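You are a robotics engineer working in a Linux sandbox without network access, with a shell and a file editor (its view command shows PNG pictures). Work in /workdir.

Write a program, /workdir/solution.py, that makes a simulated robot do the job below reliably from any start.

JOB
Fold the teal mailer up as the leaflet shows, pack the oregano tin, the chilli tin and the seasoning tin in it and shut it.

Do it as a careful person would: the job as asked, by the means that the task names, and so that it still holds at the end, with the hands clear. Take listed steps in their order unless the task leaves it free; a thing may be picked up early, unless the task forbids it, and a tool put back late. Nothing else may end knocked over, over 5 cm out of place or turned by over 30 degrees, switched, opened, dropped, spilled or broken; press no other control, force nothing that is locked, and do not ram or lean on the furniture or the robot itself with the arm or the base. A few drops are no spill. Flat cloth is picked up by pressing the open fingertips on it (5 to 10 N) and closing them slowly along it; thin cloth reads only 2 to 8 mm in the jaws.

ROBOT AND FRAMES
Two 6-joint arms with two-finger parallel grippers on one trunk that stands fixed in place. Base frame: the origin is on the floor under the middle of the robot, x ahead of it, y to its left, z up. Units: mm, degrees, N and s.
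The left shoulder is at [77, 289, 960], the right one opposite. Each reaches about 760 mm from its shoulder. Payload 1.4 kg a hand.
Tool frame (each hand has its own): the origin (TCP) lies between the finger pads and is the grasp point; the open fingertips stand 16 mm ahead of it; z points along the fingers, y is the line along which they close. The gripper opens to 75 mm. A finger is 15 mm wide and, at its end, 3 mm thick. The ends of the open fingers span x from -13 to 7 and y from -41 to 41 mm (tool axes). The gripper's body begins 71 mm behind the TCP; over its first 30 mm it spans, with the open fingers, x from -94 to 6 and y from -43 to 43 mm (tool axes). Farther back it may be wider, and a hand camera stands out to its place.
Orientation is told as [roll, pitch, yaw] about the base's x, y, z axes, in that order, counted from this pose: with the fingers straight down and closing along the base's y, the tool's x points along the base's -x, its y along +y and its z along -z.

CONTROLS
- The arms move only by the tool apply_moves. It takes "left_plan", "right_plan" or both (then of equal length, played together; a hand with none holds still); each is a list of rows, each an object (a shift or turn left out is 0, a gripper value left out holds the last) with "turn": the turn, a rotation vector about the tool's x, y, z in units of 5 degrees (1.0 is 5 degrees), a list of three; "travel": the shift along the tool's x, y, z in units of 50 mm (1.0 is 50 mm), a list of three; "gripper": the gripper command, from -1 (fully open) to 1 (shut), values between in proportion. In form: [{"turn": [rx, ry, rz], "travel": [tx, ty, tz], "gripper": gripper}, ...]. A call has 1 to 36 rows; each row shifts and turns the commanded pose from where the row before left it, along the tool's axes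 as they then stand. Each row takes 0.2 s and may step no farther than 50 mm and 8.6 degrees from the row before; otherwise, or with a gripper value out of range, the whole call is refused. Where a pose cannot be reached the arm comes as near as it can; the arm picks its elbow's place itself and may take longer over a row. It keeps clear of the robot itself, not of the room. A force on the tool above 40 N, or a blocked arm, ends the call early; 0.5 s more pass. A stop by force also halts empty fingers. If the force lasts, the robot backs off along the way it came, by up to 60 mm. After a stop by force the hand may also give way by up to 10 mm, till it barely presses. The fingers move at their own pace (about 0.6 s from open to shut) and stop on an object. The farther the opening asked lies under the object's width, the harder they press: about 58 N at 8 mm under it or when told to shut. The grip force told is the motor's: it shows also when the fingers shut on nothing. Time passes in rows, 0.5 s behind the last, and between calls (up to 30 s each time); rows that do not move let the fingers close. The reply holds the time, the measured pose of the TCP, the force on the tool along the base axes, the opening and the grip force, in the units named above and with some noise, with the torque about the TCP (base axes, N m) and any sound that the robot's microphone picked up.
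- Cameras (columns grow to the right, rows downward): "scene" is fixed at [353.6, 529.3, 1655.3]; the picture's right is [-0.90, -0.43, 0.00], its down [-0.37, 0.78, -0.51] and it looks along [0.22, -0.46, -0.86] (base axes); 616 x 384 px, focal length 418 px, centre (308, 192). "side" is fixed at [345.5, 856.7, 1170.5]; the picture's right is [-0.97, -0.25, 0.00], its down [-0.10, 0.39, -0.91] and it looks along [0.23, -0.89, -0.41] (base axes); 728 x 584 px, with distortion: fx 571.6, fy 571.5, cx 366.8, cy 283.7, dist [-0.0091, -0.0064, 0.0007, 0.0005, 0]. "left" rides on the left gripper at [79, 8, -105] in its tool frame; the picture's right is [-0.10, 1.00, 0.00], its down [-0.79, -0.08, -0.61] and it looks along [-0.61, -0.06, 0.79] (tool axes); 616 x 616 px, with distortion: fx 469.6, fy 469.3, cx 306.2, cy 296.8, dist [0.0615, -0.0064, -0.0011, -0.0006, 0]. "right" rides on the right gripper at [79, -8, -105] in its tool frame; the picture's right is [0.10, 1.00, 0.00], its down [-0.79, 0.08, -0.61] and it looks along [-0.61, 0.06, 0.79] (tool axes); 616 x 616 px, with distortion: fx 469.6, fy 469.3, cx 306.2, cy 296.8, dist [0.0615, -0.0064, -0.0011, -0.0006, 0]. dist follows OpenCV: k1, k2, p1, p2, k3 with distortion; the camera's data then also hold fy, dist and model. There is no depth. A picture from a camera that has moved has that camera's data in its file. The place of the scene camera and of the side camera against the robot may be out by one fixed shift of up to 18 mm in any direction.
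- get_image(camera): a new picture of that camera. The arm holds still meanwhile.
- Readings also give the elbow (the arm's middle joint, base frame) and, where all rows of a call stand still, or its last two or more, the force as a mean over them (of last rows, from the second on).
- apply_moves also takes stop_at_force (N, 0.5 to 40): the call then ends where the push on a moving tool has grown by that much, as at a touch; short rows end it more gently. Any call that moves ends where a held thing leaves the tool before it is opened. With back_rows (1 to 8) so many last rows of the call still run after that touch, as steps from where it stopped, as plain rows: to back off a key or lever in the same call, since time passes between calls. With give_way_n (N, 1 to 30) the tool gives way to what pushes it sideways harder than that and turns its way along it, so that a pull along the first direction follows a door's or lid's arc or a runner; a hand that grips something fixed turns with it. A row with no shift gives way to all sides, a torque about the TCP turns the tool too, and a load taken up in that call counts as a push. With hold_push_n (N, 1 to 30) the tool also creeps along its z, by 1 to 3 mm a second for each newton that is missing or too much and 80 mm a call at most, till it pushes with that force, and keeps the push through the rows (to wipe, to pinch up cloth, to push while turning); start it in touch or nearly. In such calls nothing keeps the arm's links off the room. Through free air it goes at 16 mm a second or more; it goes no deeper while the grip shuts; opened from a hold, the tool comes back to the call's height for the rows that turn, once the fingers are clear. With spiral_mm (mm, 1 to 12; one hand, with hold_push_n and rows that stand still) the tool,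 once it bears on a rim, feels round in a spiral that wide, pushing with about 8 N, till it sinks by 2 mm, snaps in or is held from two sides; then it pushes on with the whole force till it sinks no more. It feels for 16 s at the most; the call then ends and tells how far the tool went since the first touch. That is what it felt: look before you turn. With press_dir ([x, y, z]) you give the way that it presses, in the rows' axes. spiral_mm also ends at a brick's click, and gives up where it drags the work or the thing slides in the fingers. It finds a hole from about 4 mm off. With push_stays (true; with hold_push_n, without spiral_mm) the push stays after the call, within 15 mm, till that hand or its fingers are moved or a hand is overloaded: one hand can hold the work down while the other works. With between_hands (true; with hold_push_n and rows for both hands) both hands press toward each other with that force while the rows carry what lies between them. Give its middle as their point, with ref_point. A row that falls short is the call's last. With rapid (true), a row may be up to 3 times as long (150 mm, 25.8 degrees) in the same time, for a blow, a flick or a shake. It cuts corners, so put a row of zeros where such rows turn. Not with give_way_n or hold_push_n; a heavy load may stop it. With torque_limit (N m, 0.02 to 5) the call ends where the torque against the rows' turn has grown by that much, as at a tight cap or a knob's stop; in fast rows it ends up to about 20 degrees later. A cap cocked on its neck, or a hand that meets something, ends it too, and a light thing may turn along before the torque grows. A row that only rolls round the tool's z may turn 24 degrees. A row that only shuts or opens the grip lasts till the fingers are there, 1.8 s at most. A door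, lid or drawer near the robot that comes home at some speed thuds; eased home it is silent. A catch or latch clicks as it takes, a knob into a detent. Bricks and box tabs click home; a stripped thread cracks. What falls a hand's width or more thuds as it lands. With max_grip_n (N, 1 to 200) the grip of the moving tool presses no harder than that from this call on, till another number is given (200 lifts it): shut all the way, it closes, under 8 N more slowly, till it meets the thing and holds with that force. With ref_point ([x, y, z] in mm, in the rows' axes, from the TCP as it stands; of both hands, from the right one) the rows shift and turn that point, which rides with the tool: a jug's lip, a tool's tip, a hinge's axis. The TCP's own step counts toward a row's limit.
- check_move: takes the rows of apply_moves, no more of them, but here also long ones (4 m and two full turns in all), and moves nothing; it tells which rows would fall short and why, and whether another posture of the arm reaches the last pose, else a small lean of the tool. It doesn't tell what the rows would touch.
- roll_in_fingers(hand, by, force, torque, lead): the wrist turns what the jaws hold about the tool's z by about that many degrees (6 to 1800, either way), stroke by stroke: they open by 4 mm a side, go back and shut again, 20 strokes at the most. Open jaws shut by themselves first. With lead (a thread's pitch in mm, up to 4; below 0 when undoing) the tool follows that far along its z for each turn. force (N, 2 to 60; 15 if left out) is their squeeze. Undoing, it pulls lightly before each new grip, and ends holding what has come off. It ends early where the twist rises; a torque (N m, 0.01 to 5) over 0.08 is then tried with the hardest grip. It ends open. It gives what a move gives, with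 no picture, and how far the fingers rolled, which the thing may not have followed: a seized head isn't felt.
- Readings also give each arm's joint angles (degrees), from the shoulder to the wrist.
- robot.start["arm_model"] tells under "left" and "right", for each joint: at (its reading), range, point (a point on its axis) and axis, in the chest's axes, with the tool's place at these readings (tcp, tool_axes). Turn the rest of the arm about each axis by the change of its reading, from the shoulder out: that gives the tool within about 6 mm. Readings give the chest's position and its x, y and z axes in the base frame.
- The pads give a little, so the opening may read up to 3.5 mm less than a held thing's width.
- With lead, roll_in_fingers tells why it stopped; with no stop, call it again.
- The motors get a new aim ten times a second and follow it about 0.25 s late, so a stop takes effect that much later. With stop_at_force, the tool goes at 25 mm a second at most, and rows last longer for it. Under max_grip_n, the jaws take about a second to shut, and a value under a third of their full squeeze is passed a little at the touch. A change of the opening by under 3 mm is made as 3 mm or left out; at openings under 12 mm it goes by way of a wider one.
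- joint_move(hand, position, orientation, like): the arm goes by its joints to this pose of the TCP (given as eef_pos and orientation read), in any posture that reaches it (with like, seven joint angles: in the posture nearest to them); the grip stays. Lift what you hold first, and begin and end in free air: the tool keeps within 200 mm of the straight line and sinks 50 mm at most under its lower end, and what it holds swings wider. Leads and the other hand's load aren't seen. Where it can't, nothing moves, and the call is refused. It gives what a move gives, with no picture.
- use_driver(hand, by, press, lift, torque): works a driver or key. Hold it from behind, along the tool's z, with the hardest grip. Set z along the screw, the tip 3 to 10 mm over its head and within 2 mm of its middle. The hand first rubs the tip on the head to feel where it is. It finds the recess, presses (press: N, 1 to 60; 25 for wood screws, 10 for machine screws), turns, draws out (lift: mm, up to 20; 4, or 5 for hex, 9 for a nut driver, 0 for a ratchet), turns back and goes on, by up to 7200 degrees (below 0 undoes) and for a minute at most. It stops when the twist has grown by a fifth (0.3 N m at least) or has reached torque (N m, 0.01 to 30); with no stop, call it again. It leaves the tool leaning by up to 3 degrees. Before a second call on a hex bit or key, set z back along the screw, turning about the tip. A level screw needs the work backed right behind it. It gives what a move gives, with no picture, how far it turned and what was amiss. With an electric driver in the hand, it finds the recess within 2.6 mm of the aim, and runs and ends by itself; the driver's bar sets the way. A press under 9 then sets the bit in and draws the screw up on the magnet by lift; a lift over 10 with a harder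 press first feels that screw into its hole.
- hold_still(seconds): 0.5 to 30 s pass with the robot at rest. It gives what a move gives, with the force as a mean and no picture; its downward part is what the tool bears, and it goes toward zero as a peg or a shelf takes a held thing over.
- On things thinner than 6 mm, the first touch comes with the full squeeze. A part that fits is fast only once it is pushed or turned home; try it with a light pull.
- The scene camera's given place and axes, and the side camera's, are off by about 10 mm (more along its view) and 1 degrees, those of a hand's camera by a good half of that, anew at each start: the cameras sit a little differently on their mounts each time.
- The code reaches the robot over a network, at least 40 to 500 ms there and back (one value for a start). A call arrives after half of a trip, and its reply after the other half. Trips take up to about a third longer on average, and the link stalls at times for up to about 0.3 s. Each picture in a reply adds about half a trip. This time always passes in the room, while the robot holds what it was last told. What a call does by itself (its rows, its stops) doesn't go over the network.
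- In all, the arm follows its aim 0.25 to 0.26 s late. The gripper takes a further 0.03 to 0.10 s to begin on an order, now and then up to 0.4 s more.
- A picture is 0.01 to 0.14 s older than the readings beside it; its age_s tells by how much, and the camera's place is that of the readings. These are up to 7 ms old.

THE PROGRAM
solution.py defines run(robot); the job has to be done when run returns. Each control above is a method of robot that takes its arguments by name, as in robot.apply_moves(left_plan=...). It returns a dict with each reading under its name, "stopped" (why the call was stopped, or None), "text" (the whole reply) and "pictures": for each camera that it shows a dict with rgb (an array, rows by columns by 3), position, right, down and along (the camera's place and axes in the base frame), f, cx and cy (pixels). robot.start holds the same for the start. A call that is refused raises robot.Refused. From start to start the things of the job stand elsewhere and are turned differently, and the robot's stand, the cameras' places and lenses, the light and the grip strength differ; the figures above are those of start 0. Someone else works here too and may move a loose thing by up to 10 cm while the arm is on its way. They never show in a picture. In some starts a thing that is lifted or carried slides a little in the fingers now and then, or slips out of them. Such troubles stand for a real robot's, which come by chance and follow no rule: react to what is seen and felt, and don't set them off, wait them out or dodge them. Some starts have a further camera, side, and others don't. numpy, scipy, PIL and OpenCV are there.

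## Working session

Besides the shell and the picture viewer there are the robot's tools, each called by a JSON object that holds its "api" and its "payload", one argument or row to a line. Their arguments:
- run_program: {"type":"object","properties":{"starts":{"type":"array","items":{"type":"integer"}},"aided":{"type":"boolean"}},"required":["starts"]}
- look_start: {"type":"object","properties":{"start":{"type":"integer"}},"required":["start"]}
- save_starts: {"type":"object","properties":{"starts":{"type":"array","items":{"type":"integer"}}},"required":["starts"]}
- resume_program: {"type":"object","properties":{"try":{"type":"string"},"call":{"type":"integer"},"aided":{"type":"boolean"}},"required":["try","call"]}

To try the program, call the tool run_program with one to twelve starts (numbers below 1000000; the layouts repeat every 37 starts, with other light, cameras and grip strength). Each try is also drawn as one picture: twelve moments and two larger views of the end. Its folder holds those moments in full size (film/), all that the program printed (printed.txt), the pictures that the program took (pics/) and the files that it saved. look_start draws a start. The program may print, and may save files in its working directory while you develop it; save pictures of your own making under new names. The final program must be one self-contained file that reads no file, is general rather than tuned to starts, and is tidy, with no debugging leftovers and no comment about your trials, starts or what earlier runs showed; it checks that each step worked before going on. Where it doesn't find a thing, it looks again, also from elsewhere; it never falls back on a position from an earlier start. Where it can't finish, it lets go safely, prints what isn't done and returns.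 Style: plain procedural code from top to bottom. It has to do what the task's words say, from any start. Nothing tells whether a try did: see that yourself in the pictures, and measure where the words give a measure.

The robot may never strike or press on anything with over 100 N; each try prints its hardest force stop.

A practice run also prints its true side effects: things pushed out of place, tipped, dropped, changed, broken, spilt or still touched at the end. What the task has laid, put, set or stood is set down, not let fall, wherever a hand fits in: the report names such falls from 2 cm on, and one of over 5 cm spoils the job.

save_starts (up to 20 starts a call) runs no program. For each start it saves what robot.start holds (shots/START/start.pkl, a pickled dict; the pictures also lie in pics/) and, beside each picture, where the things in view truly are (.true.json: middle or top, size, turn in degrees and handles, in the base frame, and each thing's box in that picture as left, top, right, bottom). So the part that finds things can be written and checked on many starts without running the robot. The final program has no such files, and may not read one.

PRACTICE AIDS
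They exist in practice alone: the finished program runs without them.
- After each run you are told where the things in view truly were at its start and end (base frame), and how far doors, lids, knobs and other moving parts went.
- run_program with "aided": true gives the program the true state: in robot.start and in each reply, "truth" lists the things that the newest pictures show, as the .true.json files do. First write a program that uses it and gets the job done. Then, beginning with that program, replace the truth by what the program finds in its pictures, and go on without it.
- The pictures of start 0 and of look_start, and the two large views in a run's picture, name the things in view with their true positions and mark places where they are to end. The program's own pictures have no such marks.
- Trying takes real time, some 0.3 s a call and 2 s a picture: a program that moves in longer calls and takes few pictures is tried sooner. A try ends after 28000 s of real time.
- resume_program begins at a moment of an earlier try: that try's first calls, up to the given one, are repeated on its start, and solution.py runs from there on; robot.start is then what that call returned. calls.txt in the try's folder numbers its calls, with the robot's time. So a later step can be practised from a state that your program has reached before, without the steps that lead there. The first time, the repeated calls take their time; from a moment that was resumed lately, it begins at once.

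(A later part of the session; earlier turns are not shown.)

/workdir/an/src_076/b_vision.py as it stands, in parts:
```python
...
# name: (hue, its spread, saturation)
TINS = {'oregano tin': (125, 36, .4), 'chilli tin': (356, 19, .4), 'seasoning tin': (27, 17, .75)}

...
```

```bash
cd /workdir && for d in runs/07[26]_*; do echo "$d: $(grep -E '^(oregano|chilli|seasoning)| tin ' $d/log.txt | sed -E 's/ tin//; s/None//; s/oregano/O/; s/chilli/C/; s/seasoning/S/; s/  +/ /g; s/\. / /g; s/\.\]/]/g' | tr '\n' ' ' | cut -c1-520)"; done
```

```text
runs/072_start113: O [ 469 -316] 0.71  C [ 531 -260] 0.79  S [ 587 -205] 0.64  
runs/072_start115: O [ 463 -216] 0.73  C [ 536 -190] 0.84  S [ 609 -162] 0.69  grasp O [ 463 -216 757] [192] [31] 12.0 #401 O tin [ 463 -217] 0.74 true  #403 O tin [ 463 -217] 0.72 true  #417 O tin [431.1 115.2] 0.81 true  grasp C [ 536 -190 757] [192] [31] 12.0 #419 C tin [ 536 -189] 0.88 true  #421 C tin [ 535 -188] 0.88 true  #436 C tin [435.8 24.7] 0.78 true  grasp S [ 609 -162 757] [192] [31] 12.0 #438 S tin [ 609 -160] 0.79 true  #440 S tin [ 608 -159] 0.73 true  #455 S tin [402.8 63.1] 0.70 true  
runs/072_start118: O [ 488 -173] 0.80  C [ 410 -161] 0.66  S [ 333 -150] 0.60  grasp O [ 488 -173 757] [198] [31] 12.0 #454 O tin [ 487 -177] 0.84 true  #456 O tin [ 488 -176] 0.84 true  #470 O tin [421.4 152.9] 0.65 true  grasp O [421.4 152.9 753 ] [204] [31] 12.0 #472 O tin [417.4 151.9] 0.56 true  #474 O tin [418.4 154.9] 0.16 true  #488 O tin [423.1 165.6] 0.65 true  grasp O [423.1 165.6 753 ] [204] [31] 12.0 #490 O tin [422.1 166.6] 0.59 true  #492 O tin [423.1 169.6] 0.20 true  #506 O tin [421 179.6] 0.65 true  grasp C [ 410 -1
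runs/072_start121: O [495 -58] 0.75  C [419 -73] 0.84  S [342 -88] 0.56  grasp O [495 -58 757] [210] [31] 12.0 #480 O tin [496 -59] 0.83 true  #482 O tin [496 -60] 0.82 true  #497 O tin [389.9 165.9] 0.82 true  grasp C [419 -73 757] [210] [31] 12.0 #499 C tin [419 -73] 0.89 true  #501 C tin [420 -73] 0.87 true  #515 C tin [461.2 106 ] 0.83 true  grasp S [342 -88 757] [222] [31] 12.0 #517 S tin [343 -89] 0.69 true  #519 S tin [343 -89] 0.68 true  #533 S tin [410.6 109.6] 0.74 true  
runs/072_start128: O [ 497 -228] 0.80  C [ 523 -155] 0.79  S [549 -82] 0.69  grasp O [ 497 -228 757] [192] [31] 12.0 #477 O tin [ 498 -236] 0.87 true  #479 O tin [ 498 -236] 0.82 true  #493 O tin [426.2 118.7] 0.75 true  grasp C [ 523 -155 757] [198] [31] 12.0 #495 C tin [ 524 -164] 0.84 true  #497 C tin [ 524 -163] 0.83 true  #512 C tin [440.6 26.9] 0.81 true  grasp S [549 -82 757] [270] [42] 12.0 #514 S tin [550 -86] 0.50 true  #516 S tin [550 -87] 0.50 true  #531 S tin [405.6 66.3] 0.66 true  
runs/072_start129: O [ 526 -135] 0.72  C [ 450 -109] 0.82  S [378 -82] 0.57  grasp O [ 526 -135 757] [198] [31] 12.0 #508 O tin [ 528 -138] 0.80 true  #510 O tin [ 529 -137] 0.78 true  #525 O tin [391.9 165.2] 0.80 true  grasp C [ 450 -109 757] [204] [31] 12.0 #527 C tin [ 455 -110] 0.88 true  #529 C tin [ 455 -110] 0.86 true  #543 C tin [463.1 104.9] 0.83 true  grasp S [378 -82 757] [216] [31] 12.0 #545 S tin [381 -83] 0.70 true  #547 S tin [381 -82] 0.68 true  #562 S tin [412.4 110.4] 0.73 true  
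runs/072_start130: O [ 386 -199] 0.44  C [ 444 -252] 0.84  S [ 500 -305] 0.45  grasp O [ 386 -199 757] [198] [31] 12.0 #467 O tin [ 386 -200] 0.77 true  #469 O tin [ 386 -200] 0.77 true  #483 O tin [415.6 154.5] 0.81 true  grasp C [ 444 -252 757] [186] [31] 12.0 #485 C tin [ 443 -253] 0.89 true  #487 C tin [ 443 -253] 0.89 true  #501 C tin [450.6 67.6] 0.79 true  grasp S [ 500 -305 757] [180] [31] 12.0 #503 S tin [ 500 -305] 0.76 true  #505 S tin [ 499 -306] 0.73 true  #520 S tin [410.1 95.2] 0.70 true  
runs/072_start132: O [ 298 -103] 0.81  C [ 370 -133] 0.80  S [ 444 -159] 0.72  grasp O [ 298 -103 757] [246] [31] 12.0 #445 O tin [ 299 -102] 0.75 true  #447 O tin [ 298 -102] 0.60 true  #461 O tin [435.9 119.8] 0.71 true  grasp C [ 370 -133 757] [210] [31] 12.0 #463 C tin [ 372 -133] 0.86 true  #465 C tin [ 371 -132] 0.87 true  #479 C tin [467 33.3] 0.77 true  grasp S [ 444 -159 757] [198] [31] 12.0 #481 S tin [ 444 -162] 0.75 true  #483 S tin [ 443 -162] 0.70 true  #497 S tin [427.3 63 ] 0.64 true  
runs/072_start133: O [ 734 -208] 0.44  C [ 669 -253] 0.85  S [ 605 -297] 0.66  grasp O [ 734 -208 757] [186] [42] -16.6 #435 O tin [ 709 -212] 0.68 true  grasp O [ 709 -212 757] [186] [42] 7.7 #437 O tin [ 706 -210] 0.73 true  #439 O tin [ 705 -210] 0.62 true  #453 O tin [436.9 116.6] 0.84 true  grasp C [ 669 -253 757] [186] [35] 12.0 #455 C tin [ 668 -254] 0.88 true  #457 C tin [ 667 -254] 0.85 true  #470 C tin [446.5 25 ] 0.81 true  grasp S [ 605 -297 757] [180] [31] 12.0 #472 S tin [ 603 -298] 0.73 true  #474 S tin [ 603 -298] 0.7
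runs/072_start135: O [672 -74] 0.66  C [599 -99] 0.83  S [ 524 -122] 0.66  grasp O [672 -74 757] [198] [42] 9.0 #418 O tin [673 -78] 0.76 true  #420 O tin [672 -79] 0.65 true  #434 O tin [437.4 95.2] 0.81 true  grasp C [599 -99 757] [198] [31] 12.0 #436 C tin [597 -99] 0.88 true  #438 C tin [598 -99] 0.86 true  #452 C tin [435.1 5.8] 0.82 true  grasp S [ 524 -122 757] [276] [35] 12.0 #454 S tin [ 526 -125] 0.75 true  #456 S tin [ 524 -122] 0.68 true  #470 S tin [406.7 47.1] 0.72 true  
runs/076_start148: O [ 662 -154] 0.68  C [ 589 -180] 0.78  S [ 514 -203] 0.66  grasp O [ 662 -154 757] [192] [35] 11.8 #431 O tin [ 663 -158] 0.79 true  #433 O tin [ 663 -158] 0.76 true  #448 O tin [423 117.8] 0.76 true  grasp C [ 589 -180 757] [192] [31] 12.0 #450 C tin [ 589 -180] 0.80 true  #452 C tin [ 589 -180] 0.78 true  #466 C tin [422.9 27.6] 0.83 true  grasp S [ 514 -203 757] [192] [31] 12.0 #468 S tin [ 514 -203] 0.77 true  #470 S tin [ 514 -203] 0.73 true  #485 S tin [395.3 68.8] 0.73 true  
runs/076_start149: O [ 410 -201] 0.91  C [ 372 -269] 0.87  S [ 332 -337] 0.63  grasp O [ 410 -201 757] [198] [31] 12.0 #433 O tin [ 411 -201] 0.82 true  #435 O tin [ 412 -201] 0.82 true  #448 O tin [431.3 111.7] 0.88 true  grasp C [ 372 -269 757] [186] [31] 12.0 #450 C tin [ 372 -270] 0.88 true  #452 C tin [ 374 -269] 0.83 true  #466 C tin [443.8 22.2] 0.82 true  grasp S [ 332 -337 757] [132] [31] 12.0 #468 S tin [ 333 -339] 0.66 true  #470 S tin [ 334 -338] 0.65 true  #484 S tin [411.4 58 ] 0.70 true  
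runs/076_start151: O [ 435 -174] 0.70  C [ 507 -141] 0.80  S [ 575 -106] 0.66  grasp O [ 435 -174 757] [198] [31] 12.0 #416 O tin [ 435 -174] 0.75 true  #418 O tin [ 435 -174] 0.75 true  #432 O tin [432.2 101.2] 0.82 true  grasp C [ 507 -141 757] [198] [31] 12.0 #434 C tin [ 505 -142] 0.85 true  #436 C tin [ 506 -143] 0.85 true  #450 C tin [435.9 10 ] 0.80 true  grasp S [ 575 -106 757] [198] [31] 12.0 #452 S tin [ 575 -106] 0.76 true  #454 S tin [ 575 -106] 0.69 true  #467 S tin [403.9 48.6] 0.71 true  grasp S [403.9 48.6 753 ] [180]
runs/076_start153: O [532 -99] 0.77  C [ 582 -157] 0.87  S [ 631 -217] 0.56  grasp O [532 -99 757] [252] [31] 12.0 #417 O tin [534 -97] 0.66 true  #419 O tin [533 -96] 0.52 true  #433 O tin [429.4 115.9] 0.87 true  grasp C [ 582 -157 757] [198] [31] 12.0 #435 C tin [ 583 -159] 0.90 true  #437 C tin [ 584 -158] 0.89 true  #452 C tin [444.8 25.7] 0.82 true  grasp S [ 631 -217 757] [186] [31] 12.0 #454 S tin [ 633 -218] 0.63 true  #456 S tin [ 634 -218] 0.64 true  #471 S tin [406.3 59.4] 0.73 true  
runs/076_start154: O [ 690 -289] 0.71  C [ 626 -246] 0.85  S [ 562 -203] 0.60  grasp O [ 690 -289 757] [180] [39] 12.0 #427 O tin [ 690 -289] 0.79 true  #429 O tin [ 690 -289] 0.74 true  #443 O tin [426.2 111.6] 0.86 true  grasp C [ 626 -246 757] [186] [31] 12.0 #445 C tin [ 627 -246] 0.88 true  #447 C tin [ 626 -246] 0.87 true  #462 C tin [423.1 20.2] 0.82 true  grasp S [ 562 -203 757] [192] [31] 12.0 #464 S tin [ 562 -203] 0.74 true  #466 S tin [ 562 -202] 0.67 true  #480 S tin [389.7 59.6] 0.71 true  
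runs/076_start156: O [652 -55] 0.73  C [ 628 -129] 0.78  S [ 600 -203] 0.66  grasp O [652 -55 757] [204] [42] 12.0 #411 O tin [765 83] 0.00 true  #413 O tin [ 567 -122] 0.37 true  grasp O [ 567 -122 753] [198] [31] 12.0 #415 O tin [ 566 -121] 0.83 true  #417 O tin [ 567 -121] 0.80 true  #431 O tin [419.9 111.6] 0.77 true  grasp C [ 628 -129 757] [198] [31] 12.0 #433 C tin [ 581 -199] 0.14 true  #435 C tin [ 581 -200] 0.67 true  grasp C [ 581 -200 757] [186] [31] 12.0 #437 C tin [ 580 -197] 0.84 true  #439 C tin [ 579 -197] 0.85 true 
runs/076_start157: O [ 604 -137] 0.76  C [ 527 -125] 0.87  S [ 449 -116] 0.59  grasp O [ 604 -137 757] [198] [31] 12.0 #406 O tin [ 602 -134] 0.82 true  #408 O tin [ 586 -109] 0.81 true  grasp O [ 586 -109 757] [198] [31] 12.0 #410 O tin [ 585 -108] 0.83 true  #412 O tin [ 585 -109] 0.74 true  #426 O tin [426.7 109.1] 0.89 true  grasp C [ 527 -125 757] [198] [31] 12.0 #428 C tin [ 526 -125] 0.89 true  #430 C tin [ 525 -125] 0.88 true  #444 C tin [439.3 17.2] 0.85 true  grasp S [ 449 -116 757] [204] [31] 12.0 #446 S tin [ 449 -114] 0.
runs/076_start159: O [ 520 -160] 0.81  C [ 571 -219] 0.80  S [ 623 -280] 0.67  grasp O [ 520 -160 757] [198] [31] 12.0 #412 O tin [ 520 -162] 0.81 true  #414 O tin [ 519 -162] 0.78 true  #425 O tin [440.1 114.3] 0.85 true  grasp C [ 571 -219 757] [192] [31] 12.0 #427 C tin [ 571 -221] 0.86 true  #429 C tin [ 570 -221] 0.84 true  #443 C tin [440.7 25.3] 0.84 true  grasp S [ 623 -280 757] [180] [31] 12.0 #445 S tin [ 622 -279] 0.77 true  #447 S tin [ 622 -279] 0.73 true  grasp S [ 622 -279 757] [180] [31] 12.0 #453 S tin [ 623 -278] 0.
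runs/076_start160: O [ 303 -318] 0.85  C [ 378 -294] 0.89  S [ 453 -270] 0.63  grasp O [ 303 -318 757] [120] [31] 12.0 #420 O tin [ 304 -319] 0.79 true  #422 O tin [ 304 -319] 0.78 true  #436 O tin [424.6 120.2] 0.76 true  grasp O [424.6 120.2 753 ] [186] [31] 12.0 #438 O tin [422.6 120.2] 0.56 true  #440 O tin [427.6 127.2] 0.01 true  #455 O tin [430.4 123.1] 0.81 true  grasp C [ 378 -294 757] [180] [31] 12.0 #457 C tin [ 378 -295] 0.87 true  #459 C tin [ 379 -295] 0.83 true  #473 C tin [438.1 35.4] 0.76 true  grasp S [ 453 -270 757
runs/076_start161: O [ 429 -208] 0.79  C [ 506 -199] 0.80  S [ 583 -189] 0.65  grasp O [ 429 -208 757] [192] [31] 12.0 #483 O tin [ 430 -210] 0.80 true  #485 O tin [ 430 -210] 0.79 true  #499 O tin [420.3 131.2] 0.74 true  grasp C [ 506 -199 757] [192] [31] 12.0 #501 C tin [ 506 -201] 0.86 true  #503 C tin [ 507 -201] 0.84 true  #518 C tin [449.2 44.3] 0.79 true  grasp S [ 583 -189 757] [192] [31] 12.0 #520 S tin [ 584 -191] 0.77 true  #522 S tin [ 585 -191] 0.74 true  #544 S tin [396.2 103.4] 0.71 true  
```

```bash
cd /workdir && f(){ echo "== $1"; awk -v a=$2 -v b=$3 '{ if (match($0,/^#[0-9]+/)) n=substr($0,2,RLENGTH-1)+0; if (n>=a && n<=b) print }' runs/$1/log.txt | grep -v 'fly \|STATE' | sed 's/ sd \[[^]]*\]//; s/  */ /g' | cut -c1-170; }; f 072_start118 456 510; f 076_start159 446 458; f 076_start161 522 545
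```

```text
== 072_start118
#456 tin oregano tin [ 488. -176.] 0.84 true None
#457 t1092 R[277.9 -55.4 24.4] F[-0. -4. 1.] w63.8 g0 | 
#458 t1093 R[278.9 -51.7 27.4] F[-0. -1. 0.] w63.8 g0 | 
#459 t1094 R[278.1 -50.7 9.6] F[0. 0. 1.] w63.8 g0 | 
#460 t1097 R[277.9 -51.1 9. ] F[-1. -2. -0.] w46.1 g29 | 
#461 t1099 R[277.4 -54.5 46.8] F[-0. 2. -2.] w46.1 g29 | 
#462 t1104 R[-47.2 15.9 95.2] F[ 8. -12. -2.] w46.1 g29 | 
#463 t1106 R[-46.9 13.9 29.6] F[ 2. -2. 2.] w46.1 g29 | 
#464 t1106 R[-48.2 16.5 30. ] F[ 7. -11. -0.] w46.1 g29 | 
#465 t1108 R[-46.4 18.9 30.2] F[ 3. -4. -1.] w46.1 g29 | 
#466 t1109 R[-46.4 17.8 8.5] F[-1. 3. 3.] w46.1 g29 | 
 above 1.7
#467 t1111 R[-46. 18.9 7.2] F[ 2. -3. -0.] w57.1 g0 | 
#468 t1112 R[-45.9 15.2 86.6] F[ 1. 0. -1.] w57.1 g0 | 
#469 t1117 R[ -6.7 -47.1 205.3] F[-3. 14. 2.] w0.5 g0 | 
#470 look 157/218 m282 [-10.4 7.5 2.4] lid=-3(0.4) | 
#470 tin oregano tin [421.4 152.9] 0.65 true None
grasp oregano tin [421.4 152.9 753. ] [204] [31] 12.0
#471 t1120 R[-40.2 -12.6 89.7] F[ 2. -2. 2.] w64.3 g0 | 
#472 tin oregano tin [417.4 151.9] 0.56 true None
#473 t1122 R[-43.2 -5.8 41.4] F[-0. 1. 2.] w64.3 g0 | 
#474 tin oregano tin [418.4 154.9] 0.16 true None
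#475 t1123 R[-41.5 4.3 23.4] F[ 5. -9. 1.] w64.3 g0 | 
#476 t1124 R[-39.5 10.2 23.7] F[ 0. -1. 1.] w64.3 g0 | 
#477 t1125 R[-39.6 10.7 5.8] F[ 4. -8. 2.] w64.3 g0 | 
#478 t1128 R[-40.9 10.9 6. ] F[ 2. -2. 0.] w46.1 g28 | 
#479 t1130 R[-37.6 6.6 37.4] F[ 0. -1. -2.] w46.1 g28 | 
#480 t1131 R[-46.4 15.9 91.5] F[ 4. -7. -1.] w46.1 g28 | 
#481 t1133 R[-48.2 16.3 30.5] F[-4. 11. -0.] w46.1 g27 | 
#482 t1134 R[-46.1 16.2 28.2] F[ 2. -2. 0.] w46.1 g28 | 
#483 t1135 R[-46.2 17.4 30.2] F[ 3. -6. -1.] w46.1 g28 | 
#484 t1136 R[-45.4 15.3 7. ] F[-5. 9. 2.] w46.1 g28 | 
 above 0.2
#485 t1138 R[-46.5 18.2 6.9] F[-1. 2. 0.] w56.9 g0 | 
#486 t1140 R[-47.2 15.2 87.7] F[ 8. -15. -2.] w57.1 g0 | 
#487 t1144 R[ -7. -36.5 173.1] F[ 1. -12. -3.] w0.0 g0 | 
#488 look 134/171 m276 [-12.8 4.9 -0.8] lid=-3(0.5) | 
#488 tin oregano tin [423.1 165.6] 0.65 true None
grasp oregano tin [423.1 165.6 753. ] [204] [31] 12.0
#489 t1148 R[-39.1 -11.4 86. ] F[-7. 9. 0.] w63.8 g0 | 
#490 tin oregano tin [422.1 166.6] 0.59 true None
#491 t1150 R[-40.9 -1.7 39.9] F[ 5. -9. 1.] w63.8 g0 | 
#492 tin oregano tin [423.1 169.6] 0.20 true None
#493 t1151 R[-39.3 8.3 22. ] F[ 3. -6. 1.] w63.8 g0 | 
#494 t1152 R[-38.3 15.7 24.4] F[ 2. -4. -0.] w63.8 g0 | 
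#495 t1153 R[-38.5 16.4 6.5] F[ 1. -2. 1.] w63.8 g0 | 
#496 t1156 R[-39.1 17. 6.4] F[ 1. -2. 1.] w45.8 g28 | 
#497 t1157 R[-36.5 14. 38. ] F[-0. -1. -1.] w45.8 g29 | 
#498 t1159 R[-45.5 17.2 94.7] F[ 3. -7. -2.] w45.8 g28 | 
#499 t1161 R[-46.7 14.9 29.6] F[-1. 2. 1.] w45.8 g29 | 
#500 t1162 R[-47.6 17.7 28.5] F[ 2. -5. -0.] w45.8 g28 | 
#501 t1163 R[-46.7 18.3 29.6] F[-0. 1. -0.] w45.8 g28 | 
#502 t1165 R[-45.2 14.8 6.9] F[-6. 9. 1.] w45.8 g28 | 
 above 0.1
#503 t1166 R[-46.7 18.1 6.8] F[ 8. -14. 1.] w56.9 g0 | 
#504 t1168 R[-47.8 15.3 90.5] F[-6. 11. -0.] w56.9 g0 | 
#505 t1173 R[ 9.2 -65.3 241.9] F[-0. 2. -1.] w0.0 g0 | 
#506 look 172/230 m300 [-12.2 4.6 -0.7] lid=-3(0.3) | 
#506 tin oregano tin [421. 179.6] 0.65 true None
grasp chilli tin [ 410. -161. 757.] [204] [31] 12.0
#507 t1178 R[ 264.1 -163.8 86.4] F[-1. 3. 2.] w64.1 g0 | 
#508 tin chilli tin [ 412. -164.] 0.84 true None
#509 t1179 R[ 267.5 -148.6 43.8] F[-2. -5. 3.] w64.1 g0 | 
#510 tin chilli tin [ 411. -164.] 0.82 true None
== 076_start159
#446 t993 R[353.3 169.2 44.3] F[-1. -4. 1.] w64.4 g0 | 
#447 tin seasoning tin [ 622. -279.] 0.73 true None
#448 t994 R[353.9 181.4 28.9] F[-1. 0. 1.] w64.4 g0 | 
#449 t995 R[353.6 183.9 12.4] F[ 0. -2. 1.] w64.4 g0 | 
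#450 t998 R[354.4 183.8 11.7] F[ 1. -2. 1.] w46.2 g27 | 
#451 t1000 R[354.7 177.4 45. ] F[-0. -9. -1.] w47.2 g0 | 
grasp seasoning tin [ 622. -279. 757.] [180] [31] 12.0
#452 t1001 R[353.6 159.2 87.9] F[-1. 6. -0.] w63.7 g0 | 
#453 tin seasoning tin [ 623. -278.] 0.77 true None
#454 t1003 R[353.2 170.4 45.3] F[0. 1. 1.] w63.7 g0 | 
#455 tin seasoning tin [ 622. -278.] 0.73 true None
#456 t1004 R[353.6 180.2 28.3] F[ 0. -8. 2.] w63.7 g0 | 
#457 t1005 R[354. 182.8 12. ] F[-0. -0. 2.] w63.7 g0 | 
#458 t1008 R[353.8 180.4 8.2] F[ 0. -2. 1.] w46.2 g26 | 
== 076_start161
#522 tin seasoning tin [ 585. -191.] 0.74 true None
#523 t1312 R[304.9 79.1 24.8] F[ 0. 2. -0.] w63.7 g0 | 
#524 t1313 R[305.6 85. 26.9] F[-2. -9. 2.] w63.7 g0 | 
#525 t1314 R[305.8 84.9 27.3] F[ 0. -0. 1.] w63.7 g0 | 
#526 t1315 R[305.5 83. 12.4] F[-1. 3. 3.] w63.7 g0 | 
#527 t1319 R[305.9 83.5 11.9] F[-0. -1. 1.] w46.0 g29 | 
#528 t1320 R[306.4 78. 45.2] F[-0. -3. -2.] w46.0 g30 | 
#529 t1324 R[ 0.2 -14.2 93.5] F[ 7. -8. -0.] w46.0 g30 | 
#530 t1326 R[ 0.5 -13.1 29.4] F[ 4. -6. 2.] w46.0 g29 | 
#531 t1327 R[ -0.1 -13.3 29.9] F[ 1. -1. 1.] w46.0 g29 | 
#532 t1329 R[-3.4 -5. 27.9] F[ 4. -7. 11.] w46.0 g30 | 
 above 20.7
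#533 t1331 R[ 3. -14.9 89.3] F[ 1. -1. -3.] w46.0 g29 | 
#534 t1334 R[ 33.9 -53.4 175.7] F[ 3. -10. -2.] w46.0 g30 | 
#535 look 84/118 m452 [-28.8 -2.5 -3.3] lid=-16(2.6) | 
#536 t1338 R[ -0. -13.6 95.2] F[-5. 4. 1.] w46.0 g29 | 
#537 t1339 R[ 0.5 -15. 29.8] F[-0. 1. 2.] w46.0 g30 | 
#538 t1341 R[ 1.5 -12.8 28. ] F[ 7. -8. 2.] w46.0 g29 | 
#539 t1342 R[ -0.7 -11.6 31. ] F[ 2. -2. -1.] w46.0 g29 | 
#540 t1344 R[ 0.9 -12.3 10.5] F[ 1. -3. 6.] w46.0 g30 | 
 above 3.6
#541 t1346 R[ -0.3 -13. 6.7] F[ 2. -2. 0.] w57.0 g0 | 
#542 t1347 R[ 1.7 -16. 85. ] F[ 1. -1. -3.] w57.0 g0 | 
#543 t1353 R[ 34.5 -58.4 198.5] F[-4. 9. 2.] w0.0 g0 | 
#544 look 130/165 m300 [-0.3 -0.3 0.2] lid=-15(1.8) | 
#544 tin seasoning tin [396.2 103.4] 0.71 true None
#545 t1354 R[ 34.5 -58.3 197.9] F[-1. 1. -0.] w0.0 g0 | 
OK pack #545 160s wait 1640 cpu 102
===== wingR
```

```bash
cd /workdir && cat > tools/jumps.py <<'E'
import sys,glob,re,pickle,numpy as np
for d in sorted(sum((glob.glob('/workdir/runs/%s_*'%p) for p in sys.argv[1:]),[])):
    stage=''; out=[]
    try: L=open(d+'/log.txt').read().split('\n')
    except OSError: continue
    last={}
    for l in L:
        if l.startswith('====='): stage=l[6:]
        m=re.match(r'#(\d+) look (\d+)/(\d+) m\d+ \[([^\]]*)\]',l)
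        if m and stage not in('layout',):
            v=np.array(m[4].split(),float)
            if np.hypot(*v[:2])>13 or abs(v[2])>6: out.append('%s#%s %s/%s %s'%(stage,m[1],m[2],m[3],v.round().astype(int)))
        m=re.match(r'#(\d+) tin (\w+) tin \[([^\]]*)\] ([\d.]+)',l)
        if m and float(m[4])>.24:
            v=np.array(m[3].split(),float)
            if m[2] in last and v[1]<-20 and np.linalg.norm(v-last[m[2]])>12: out.append('%s#%s moved %s'%(m[2],m[1],(v-last[m[2]]).round()))
            last[m[2]]=v
        if l.startswith('FAILED'): out.append(l[:70])
        if stage=='pack' and 'left the tool' in l: out.append('SLIP '+l[:5])
        if stage!='pack' and 'left the tool' in l and not re.search(r'w(2\d|1\d|3\d)\.\d g\d ',l): out.append('LEFT '+stage+l[:5])
    print(d[14:],' | '.join(out))
E
python3 tools/jumps.py 06[4-7] 071 072 076
```

```text
064_start10 LEFT sideR#295  | LEFT sideR#296  | LEFT sideL#401  | FAILED pack GiveUp('the oregano tin cannot be packed')
064_start11 LEFT sideR#287  | LEFT sideR#288  | LEFT sideL#392  | LEFT sideL#393  | FAILED shut GiveUp('the lid does not shut')
064_start13 LEFT sideR#327  | LEFT sideR#328  | LEFT sideL#424  | LEFT sideL#425  | gripL#506 192/225 [-134 -101  -13] | FAILED gripL GiveUp('the side wall cannot be gripped')
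064_start14 LEFT sideR#306  | LEFT sideR#310  | LEFT sideL#399  | FAILED shut GiveUp('the lid does not shut')
064_start15 FAILED sideR GiveUp('the mailer does not look as it should')
064_start16 LEFT sideR#303  | LEFT sideL#422  | FAILED shut GiveUp('the lid does not shut')
064_start17 LEFT sideR#292  | LEFT sideR#307  | LEFT sideL#407  | LEFT sideL#408  | LEFT wingR#579  | FAILED shut GiveUp('the lid does not shut')
064_start18 FAILED bearings GiveUp('the right hand cannot look at the blank')
064_start19 LEFT sideL#406  | FAILED shut GiveUp('the lid does not shut')
064_start20 LEFT sideR#293  | LEFT sideR#297  | LEFT sideR#299  | LEFT sideL#397  | shut#653 193/220 [-10 -12   3] | LEFT shut#680  | shut#686 99/127 [-13   5  -8] | shut#700 162/194 [-1 15 -1] | shut#703 149/174 [-2 15  0] | shut#706 152/174 [-1 27  1] | shut#709 142/156 [ 0 34  0] | shut#712 149/165 [-1 41  2] | shut#717 111/187 [ 0 19  0] | FAILED shut GiveUp('the left hand does not get to the mailer')
065_start18 LEFT sideR#343  | LEFT sideR#344  | LEFT sideL#453  | LEFT sideL#454  | LEFT shut#671  | LEFT shut#675 
065_start21 LEFT sideR#319  | LEFT sideR#320  | LEFT sideR#323  | LEFT sideL#419  | LEFT shut#644  | shut#665 216/231 [ 0 22  4] | shut#670 187/244 [ 0 20  0] | shut#684 200/225 [ 2 22  2] | shut#689 222/236 [ 0 24  1] | FAILED shut GiveUp('the lid does not shut') | M[475 142 741] y-53 t0 b | shut#714 145/205 [-4 19  2] | shut#719 183/244 [-2 20  0] | shut#733 141/200 [-1 20  1] | shut#740 178/239 [ 0 18  0] | shut#754 150/206 [ 0 20  2] | shut#759 185/234 [ 2 20  1] | FAILED shut GiveUp('the lid does not shut') | M[563 223 741] y-46 t0 b | shut#786 64/149 [  0  84 -27] | shut#788 67/139 [  4  83 -26] | shut#790 29/89 [-64 120 -29] | shut#792 62/162 [ -4  87 -27] | FAILED shut GiveUp('the mailer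 does not look as it should') | M[628 26 | shut#798 99/324 [ 38  86 -26] | shut#800 181/260 [ 16  77 -26] | FAILED shut GiveUp('the left hand does not get to the mailer') | M[628
065_start22 LEFT sideR#294  | LEFT sideR#295  | LEFT sideR#299  | LEFT sideR#301  | LEFT sideL#389  | LEFT shut#629 
065_start23 
065_start24 LEFT sideR#287  | LEFT sideR#292  | LEFT sideR#294  | LEFT sideL#392  | LEFT sideL#393  | seasoning#458 moved [40. -2.] | shut#637 204/226 [ 1 24  2] | shut#642 236/256 [-1 26  3] | shut#658 246/263 [ 4 25  2] | shut#665 218/232 [ 0 21  2] | FAILED shut GiveUp('the lid does not shut') | M[496 113 741] y-66 t0 b | shut#690 143/195 [-2 21  3] | shut#697 41/188 [-29  37 -12] | shut#699 222/274 [ 1 24  0] | FAILED shut GiveUp('the left hand does not get to the mailer') | M[587 | shut#710 178/270 [ 9 55  1] | FAILED shut GiveUp('the left hand does not get to the mailer') | M[589 | FAILED shut GiveUp('the left hand does not get to the mailer') | M[589
065_start25 LEFT sideR#291  | LEFT sideL#395  | LEFT sideL#396 
065_start26 LEFT sideR#331  | LEFT sideR#332  | LEFT sideR#342  | LEFT sideL#428  | LEFT sideL#429  | shut#664 101/127 [-15  22 -13] | shut#678 204/224 [-2 23  2] | shut#683 175/200 [-2 23  1] | shut#697 177/204 [ 1 28  2] | shut#702 103/174 [ 2 23  2]
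065_start27 LEFT sideR#304  | LEFT sideR#308  | LEFT sideL#411  | LEFT sideL#415  | shut#639 175/231 [ 1 16  3] | shut#644 160/219 [ 0 18  1] | shut#647 149/210 [ 1 21  1] | shut#651 148/222 [ 1 18  2] | shut#670 119/178 [ 1 20  2] | shut#683 120/162 [-2 24  2]
065_start28 LEFT sideR#301  | LEFT sideR#302  | LEFT sideL#395 
065_start29 LEFT sideR#375  | LEFT sideL#477 
065_start30 LEFT sideR#290  | LEFT sideR#291  | LEFT sideL#400  | LEFT sideL#401  | LEFT shut#625  | shut#635 114/182 [ -7 -11  -1]
065_start4 LEFT sideR#292  | LEFT sideR#293  | LEFT sideL#384 
066_start1 front#198 28/47 [49 65  4] | front#226 25/315 [-52 -54  20] | front#228 14/286 [-152  -48  -49] | front#230 14/456 [ 7 74 -1] | front#232 13/344 [-150  -43  -44] | FAILED front GiveUp('the mailer does not look as it should') | M[408 1 | front#238 104/408 [-79 -38  -2] | front#240 36/426 [-72 -20   3] | front#242 70/452 [-30  21   2] | front#244 46/455 [-73   4  -3] | FAILED front GiveUp('the mailer does not look as it should') | M[408 1 | front#250 64/429 [-54 -26   6] | front#252 40/437 [-71 -19   3] | front#254 49/412 [25 25  1] | front#256 41/459 [-76   4  -3] | FAILED front GiveUp('the mailer does not look as it should') | M[408 1 | front#262 109/420 [-75 -42  -2] | front#264 38/425 [-62 -18   4] | front#266 54/414 [23 25  1] | front#268 38/453 [-76   7  -2] | FAILED front GiveUp('the mailer does not look as it should') | M[408 1
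066_start10 
066_start23 FAILED back GiveUp('the right hand does not get to the mailer') | M[41 | back#191 415/442 [ 41 -11 -33] | FAILED back GiveUp('the right hand does not get to the mailer') | M[41 | FAILED back GiveUp('the right hand does not get to the mailer') | M[41 | FAILED back GiveUp('the right hand does not get to the mailer') | M[41
066_start31 LEFT sideR#360  | shut#703 186/310 [ -9 -11   0]
066_start32 LEFT sideR#300  | LEFT sideR#308  | LEFT sideR#309  | LEFT shut#627  | LEFT shut#632  | shut#648 258/374 [ -8 -10   0]
066_start33 LEFT sideR#325  | LEFT sideR#337  | LEFT sideR#377  | LEFT sideR#380  | LEFT sideR#383  | LEFT sideR#386  | LEFT sideR#389  | FAILED sideR GiveUp('the right side wall does not lock') | M[410 129 7 | LEFT sideR#443  | LEFT sideR#446  | LEFT sideR#448  | LEFT sideR#451  | LEFT sideR#500  | LEFT sideR#590  | LEFT sideR#591  | LEFT sideR#637  | LEFT sideR#640  | LEFT sideR#648  | FAILED sideR GiveUp('the right side wall does not lock') | M[411 143 7 | LEFT sideR#695  | LEFT sideR#810  | LEFT sideR#849  | LEFT sideR#850  | FAILED sideR GiveUp('the right side wall does not lock') | M[413 155 7 | FAILED sideR GiveUp('the right side wall does not lock') | M[415 161 7
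066_start34 FAILED back GiveUp('the lid does not lift off the table') | M[364 169  | FAILED back GiveUp('the lid does not lift off the table') | M[360 162  | FAILED back GiveUp('the lid does not lift off the table') | M[357 159  | FAILED back GiveUp('the lid does not lift off the table') | M[357 159 
066_start35 LEFT sideL#406  | LEFT shut#618 
066_start36 LEFT sideR#281  | LEFT sideR#283  | LEFT sideR#289 
066_start7 LEFT sideR#304  | LEFT sideR#306  | LEFT shut#625  | LEFT shut#626  | shut#641 223/313 [ -5 -13   0]
067_start1 LEFT sideR#293  | LEFT shut#621 
067_start23 
067_start33 LEFT sideL#399  | chilli#541 moved [ 10. -12.]
067_start34 LEFT shut#695  | shut#712 258/387 [-12 -14   0]
067_start37 shut#641 185/235 [ -9 -16   0]
067_start39 LEFT shut#609  | shut#625 193/275 [ -6 -14   0]
067_start50 LEFT sideR#316  | LEFT shut#692  | shut#707 228/309 [ -8 -17   0]
067_start52 LEFT sideR#300 
067_start57 FAILED back GiveUp('the back wall does not stand') | M[399 181 741] y- | FAILED back GiveUp('the back wall does not stand') | M[400 182 741] y- | FAILED back GiveUp('the back wall does not stand') | M[400 184 741] y- | FAILED sideR GiveUp('the right side wall does not lock') | M[383 162 7
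067_start63 LEFT shut#681  | shut#698 225/325 [ -7 -15   0]
071_start40 FAILED pack GiveUp('the mailer does not look as it should') | M[449  9 | pack#416 181/238 [ 0 19 -2] | FAILED pack GiveUp('the right hand does not get to the mailer') | M[48 | FAILED pack GiveUp('the right hand does not get to the mailer') | M[48 | FAILED pack GiveUp('the right hand does not get to the mailer') | M[48
071_start42 FAILED pack GiveUp('the mailer does not look as it should') | M[455  8 | pack#421 177/245 [ -3  33 -11] | FAILED pack GiveUp('the right hand does not get to the mailer') | M[50 | FAILED pack GiveUp('the right hand does not get to the mailer') | M[50 | FAILED pack GiveUp('the right hand does not get to the mailer') | M[49
071_start43 FAILED pack GiveUp('the right hand does not get to the mailer') | M[46 | FAILED pack GiveUp('the oregano tin cannot be packed') | M[505  56 741 | pack#491 175/202 [38 47 -4] | FAILED pack GiveUp('the oregano tin cannot be packed') | M[505  56 741 | FAILED pack GiveUp('the oregano tin cannot be packed') | M[505  56 741
071_start45 FAILED pack GiveUp('the mailer does not look as it should') | M[437  7 | pack#412 222/286 [-6 22 -7] | FAILED pack GiveUp('the right hand does not get to the mailer') | M[43 | pack#437 218/270 [-14 -50  -8] | FAILED pack GiveUp('the right hand does not get to the mailer') | M[32 | pack#462 201/227 [ -79 -132  -63] | FAILED pack GiveUp('the right hand does not get to the mailer') | M[32
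071_start46 FAILED pack GiveUp('the mailer does not look as it should') | M[444  8 | pack#443 180/226 [ 2 19 -3] | FAILED pack GiveUp('the right hand does not get to the mailer') | M[47 | pack#469 167/221 [-68  -8   9] | FAILED pack GiveUp('the right hand does not get to the mailer') | M[44 | pack#495 202/262 [-41 -15  -8] | FAILED pack GiveUp('the right hand does not get to the mailer') | M[41
071_start48 SLIP #462  | seasoning#464 moved [16. -1.] | LEFT shut#640  | shut#656 216/317 [ -8 -13   0]
071_start51 FAILED sideL GiveUp('the mailer does not look as it should') | M[452 1 | LEFT shut#658  | LEFT shut#663  | shut#679 235/321 [ -5 -17  -1]
071_start53 LEFT shut#647  | LEFT shut#650 
071_start57 LEFT sideL#420  | LEFT shut#644 
071_start86 LEFT shut#597 
072_start113 LEFT sideL#400  | LEFT sideL#401  | FAILED sideL GiveUp('the mailer does not look as it should') |  | LEFT sideL#464  | FAILED sideL GiveUp('the mailer does not look as it should') |  | LEFT sideL#619  | FAILED sideL GiveUp('the mailer does not look as it should') |  | sideL#638 209/275 [-15  -9   4] | FAILED sideL GiveUp('the mailer does not look as it should') | 
072_start115 LEFT shut#596 
072_start118 sideL#345 258/365 [12 10 -3] | sideL#368 215/284 [-10 -10   3] | pack#488 134/171 [-13   5  -1] | pack#506 172/230 [-12   5  -1] | shut#686 246/304 [ -9 -16   0]
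072_start121 
072_start128 LEFT shut#674  | LEFT shut#676  | LEFT shut#682  | shut#697 222/271 [-11 -17   0]
072_start129 
072_start130 front#189 239/297 [ 4 13  2] | LEFT shut#670  | shut#686 219/313 [ -9 -13   0]
072_start132 LEFT shut#644  | LEFT shut#648 
072_start133 front#174 346/437 [ 4 13  2] | sideL#345 300/412 [11  8 -2] | LEFT shut#629  | shut#652 197/326 [ -4 -17   0]
072_start135 
076_start148 LEFT shut#613  | LEFT shut#617 
076_start149 LEFT sideL#402  | LEFT shut#629 
076_start151 shut#658 194/275 [ -5 -12  -1]
076_start153 
076_start154 LEFT shut#616  | LEFT shut#621 
076_start156 LEFT shut#613 
076_start157 oregano#408 moved [-16.  25.]
076_start159 LEFT shut#607  | shut#624 228/321 [-13 -14   0]
076_start160 
076_start161 FAILED bearings GiveUp('the blank is not found') |  | pack#535 84/118 [-29  -2  -3] | LEFT shut#693 
```

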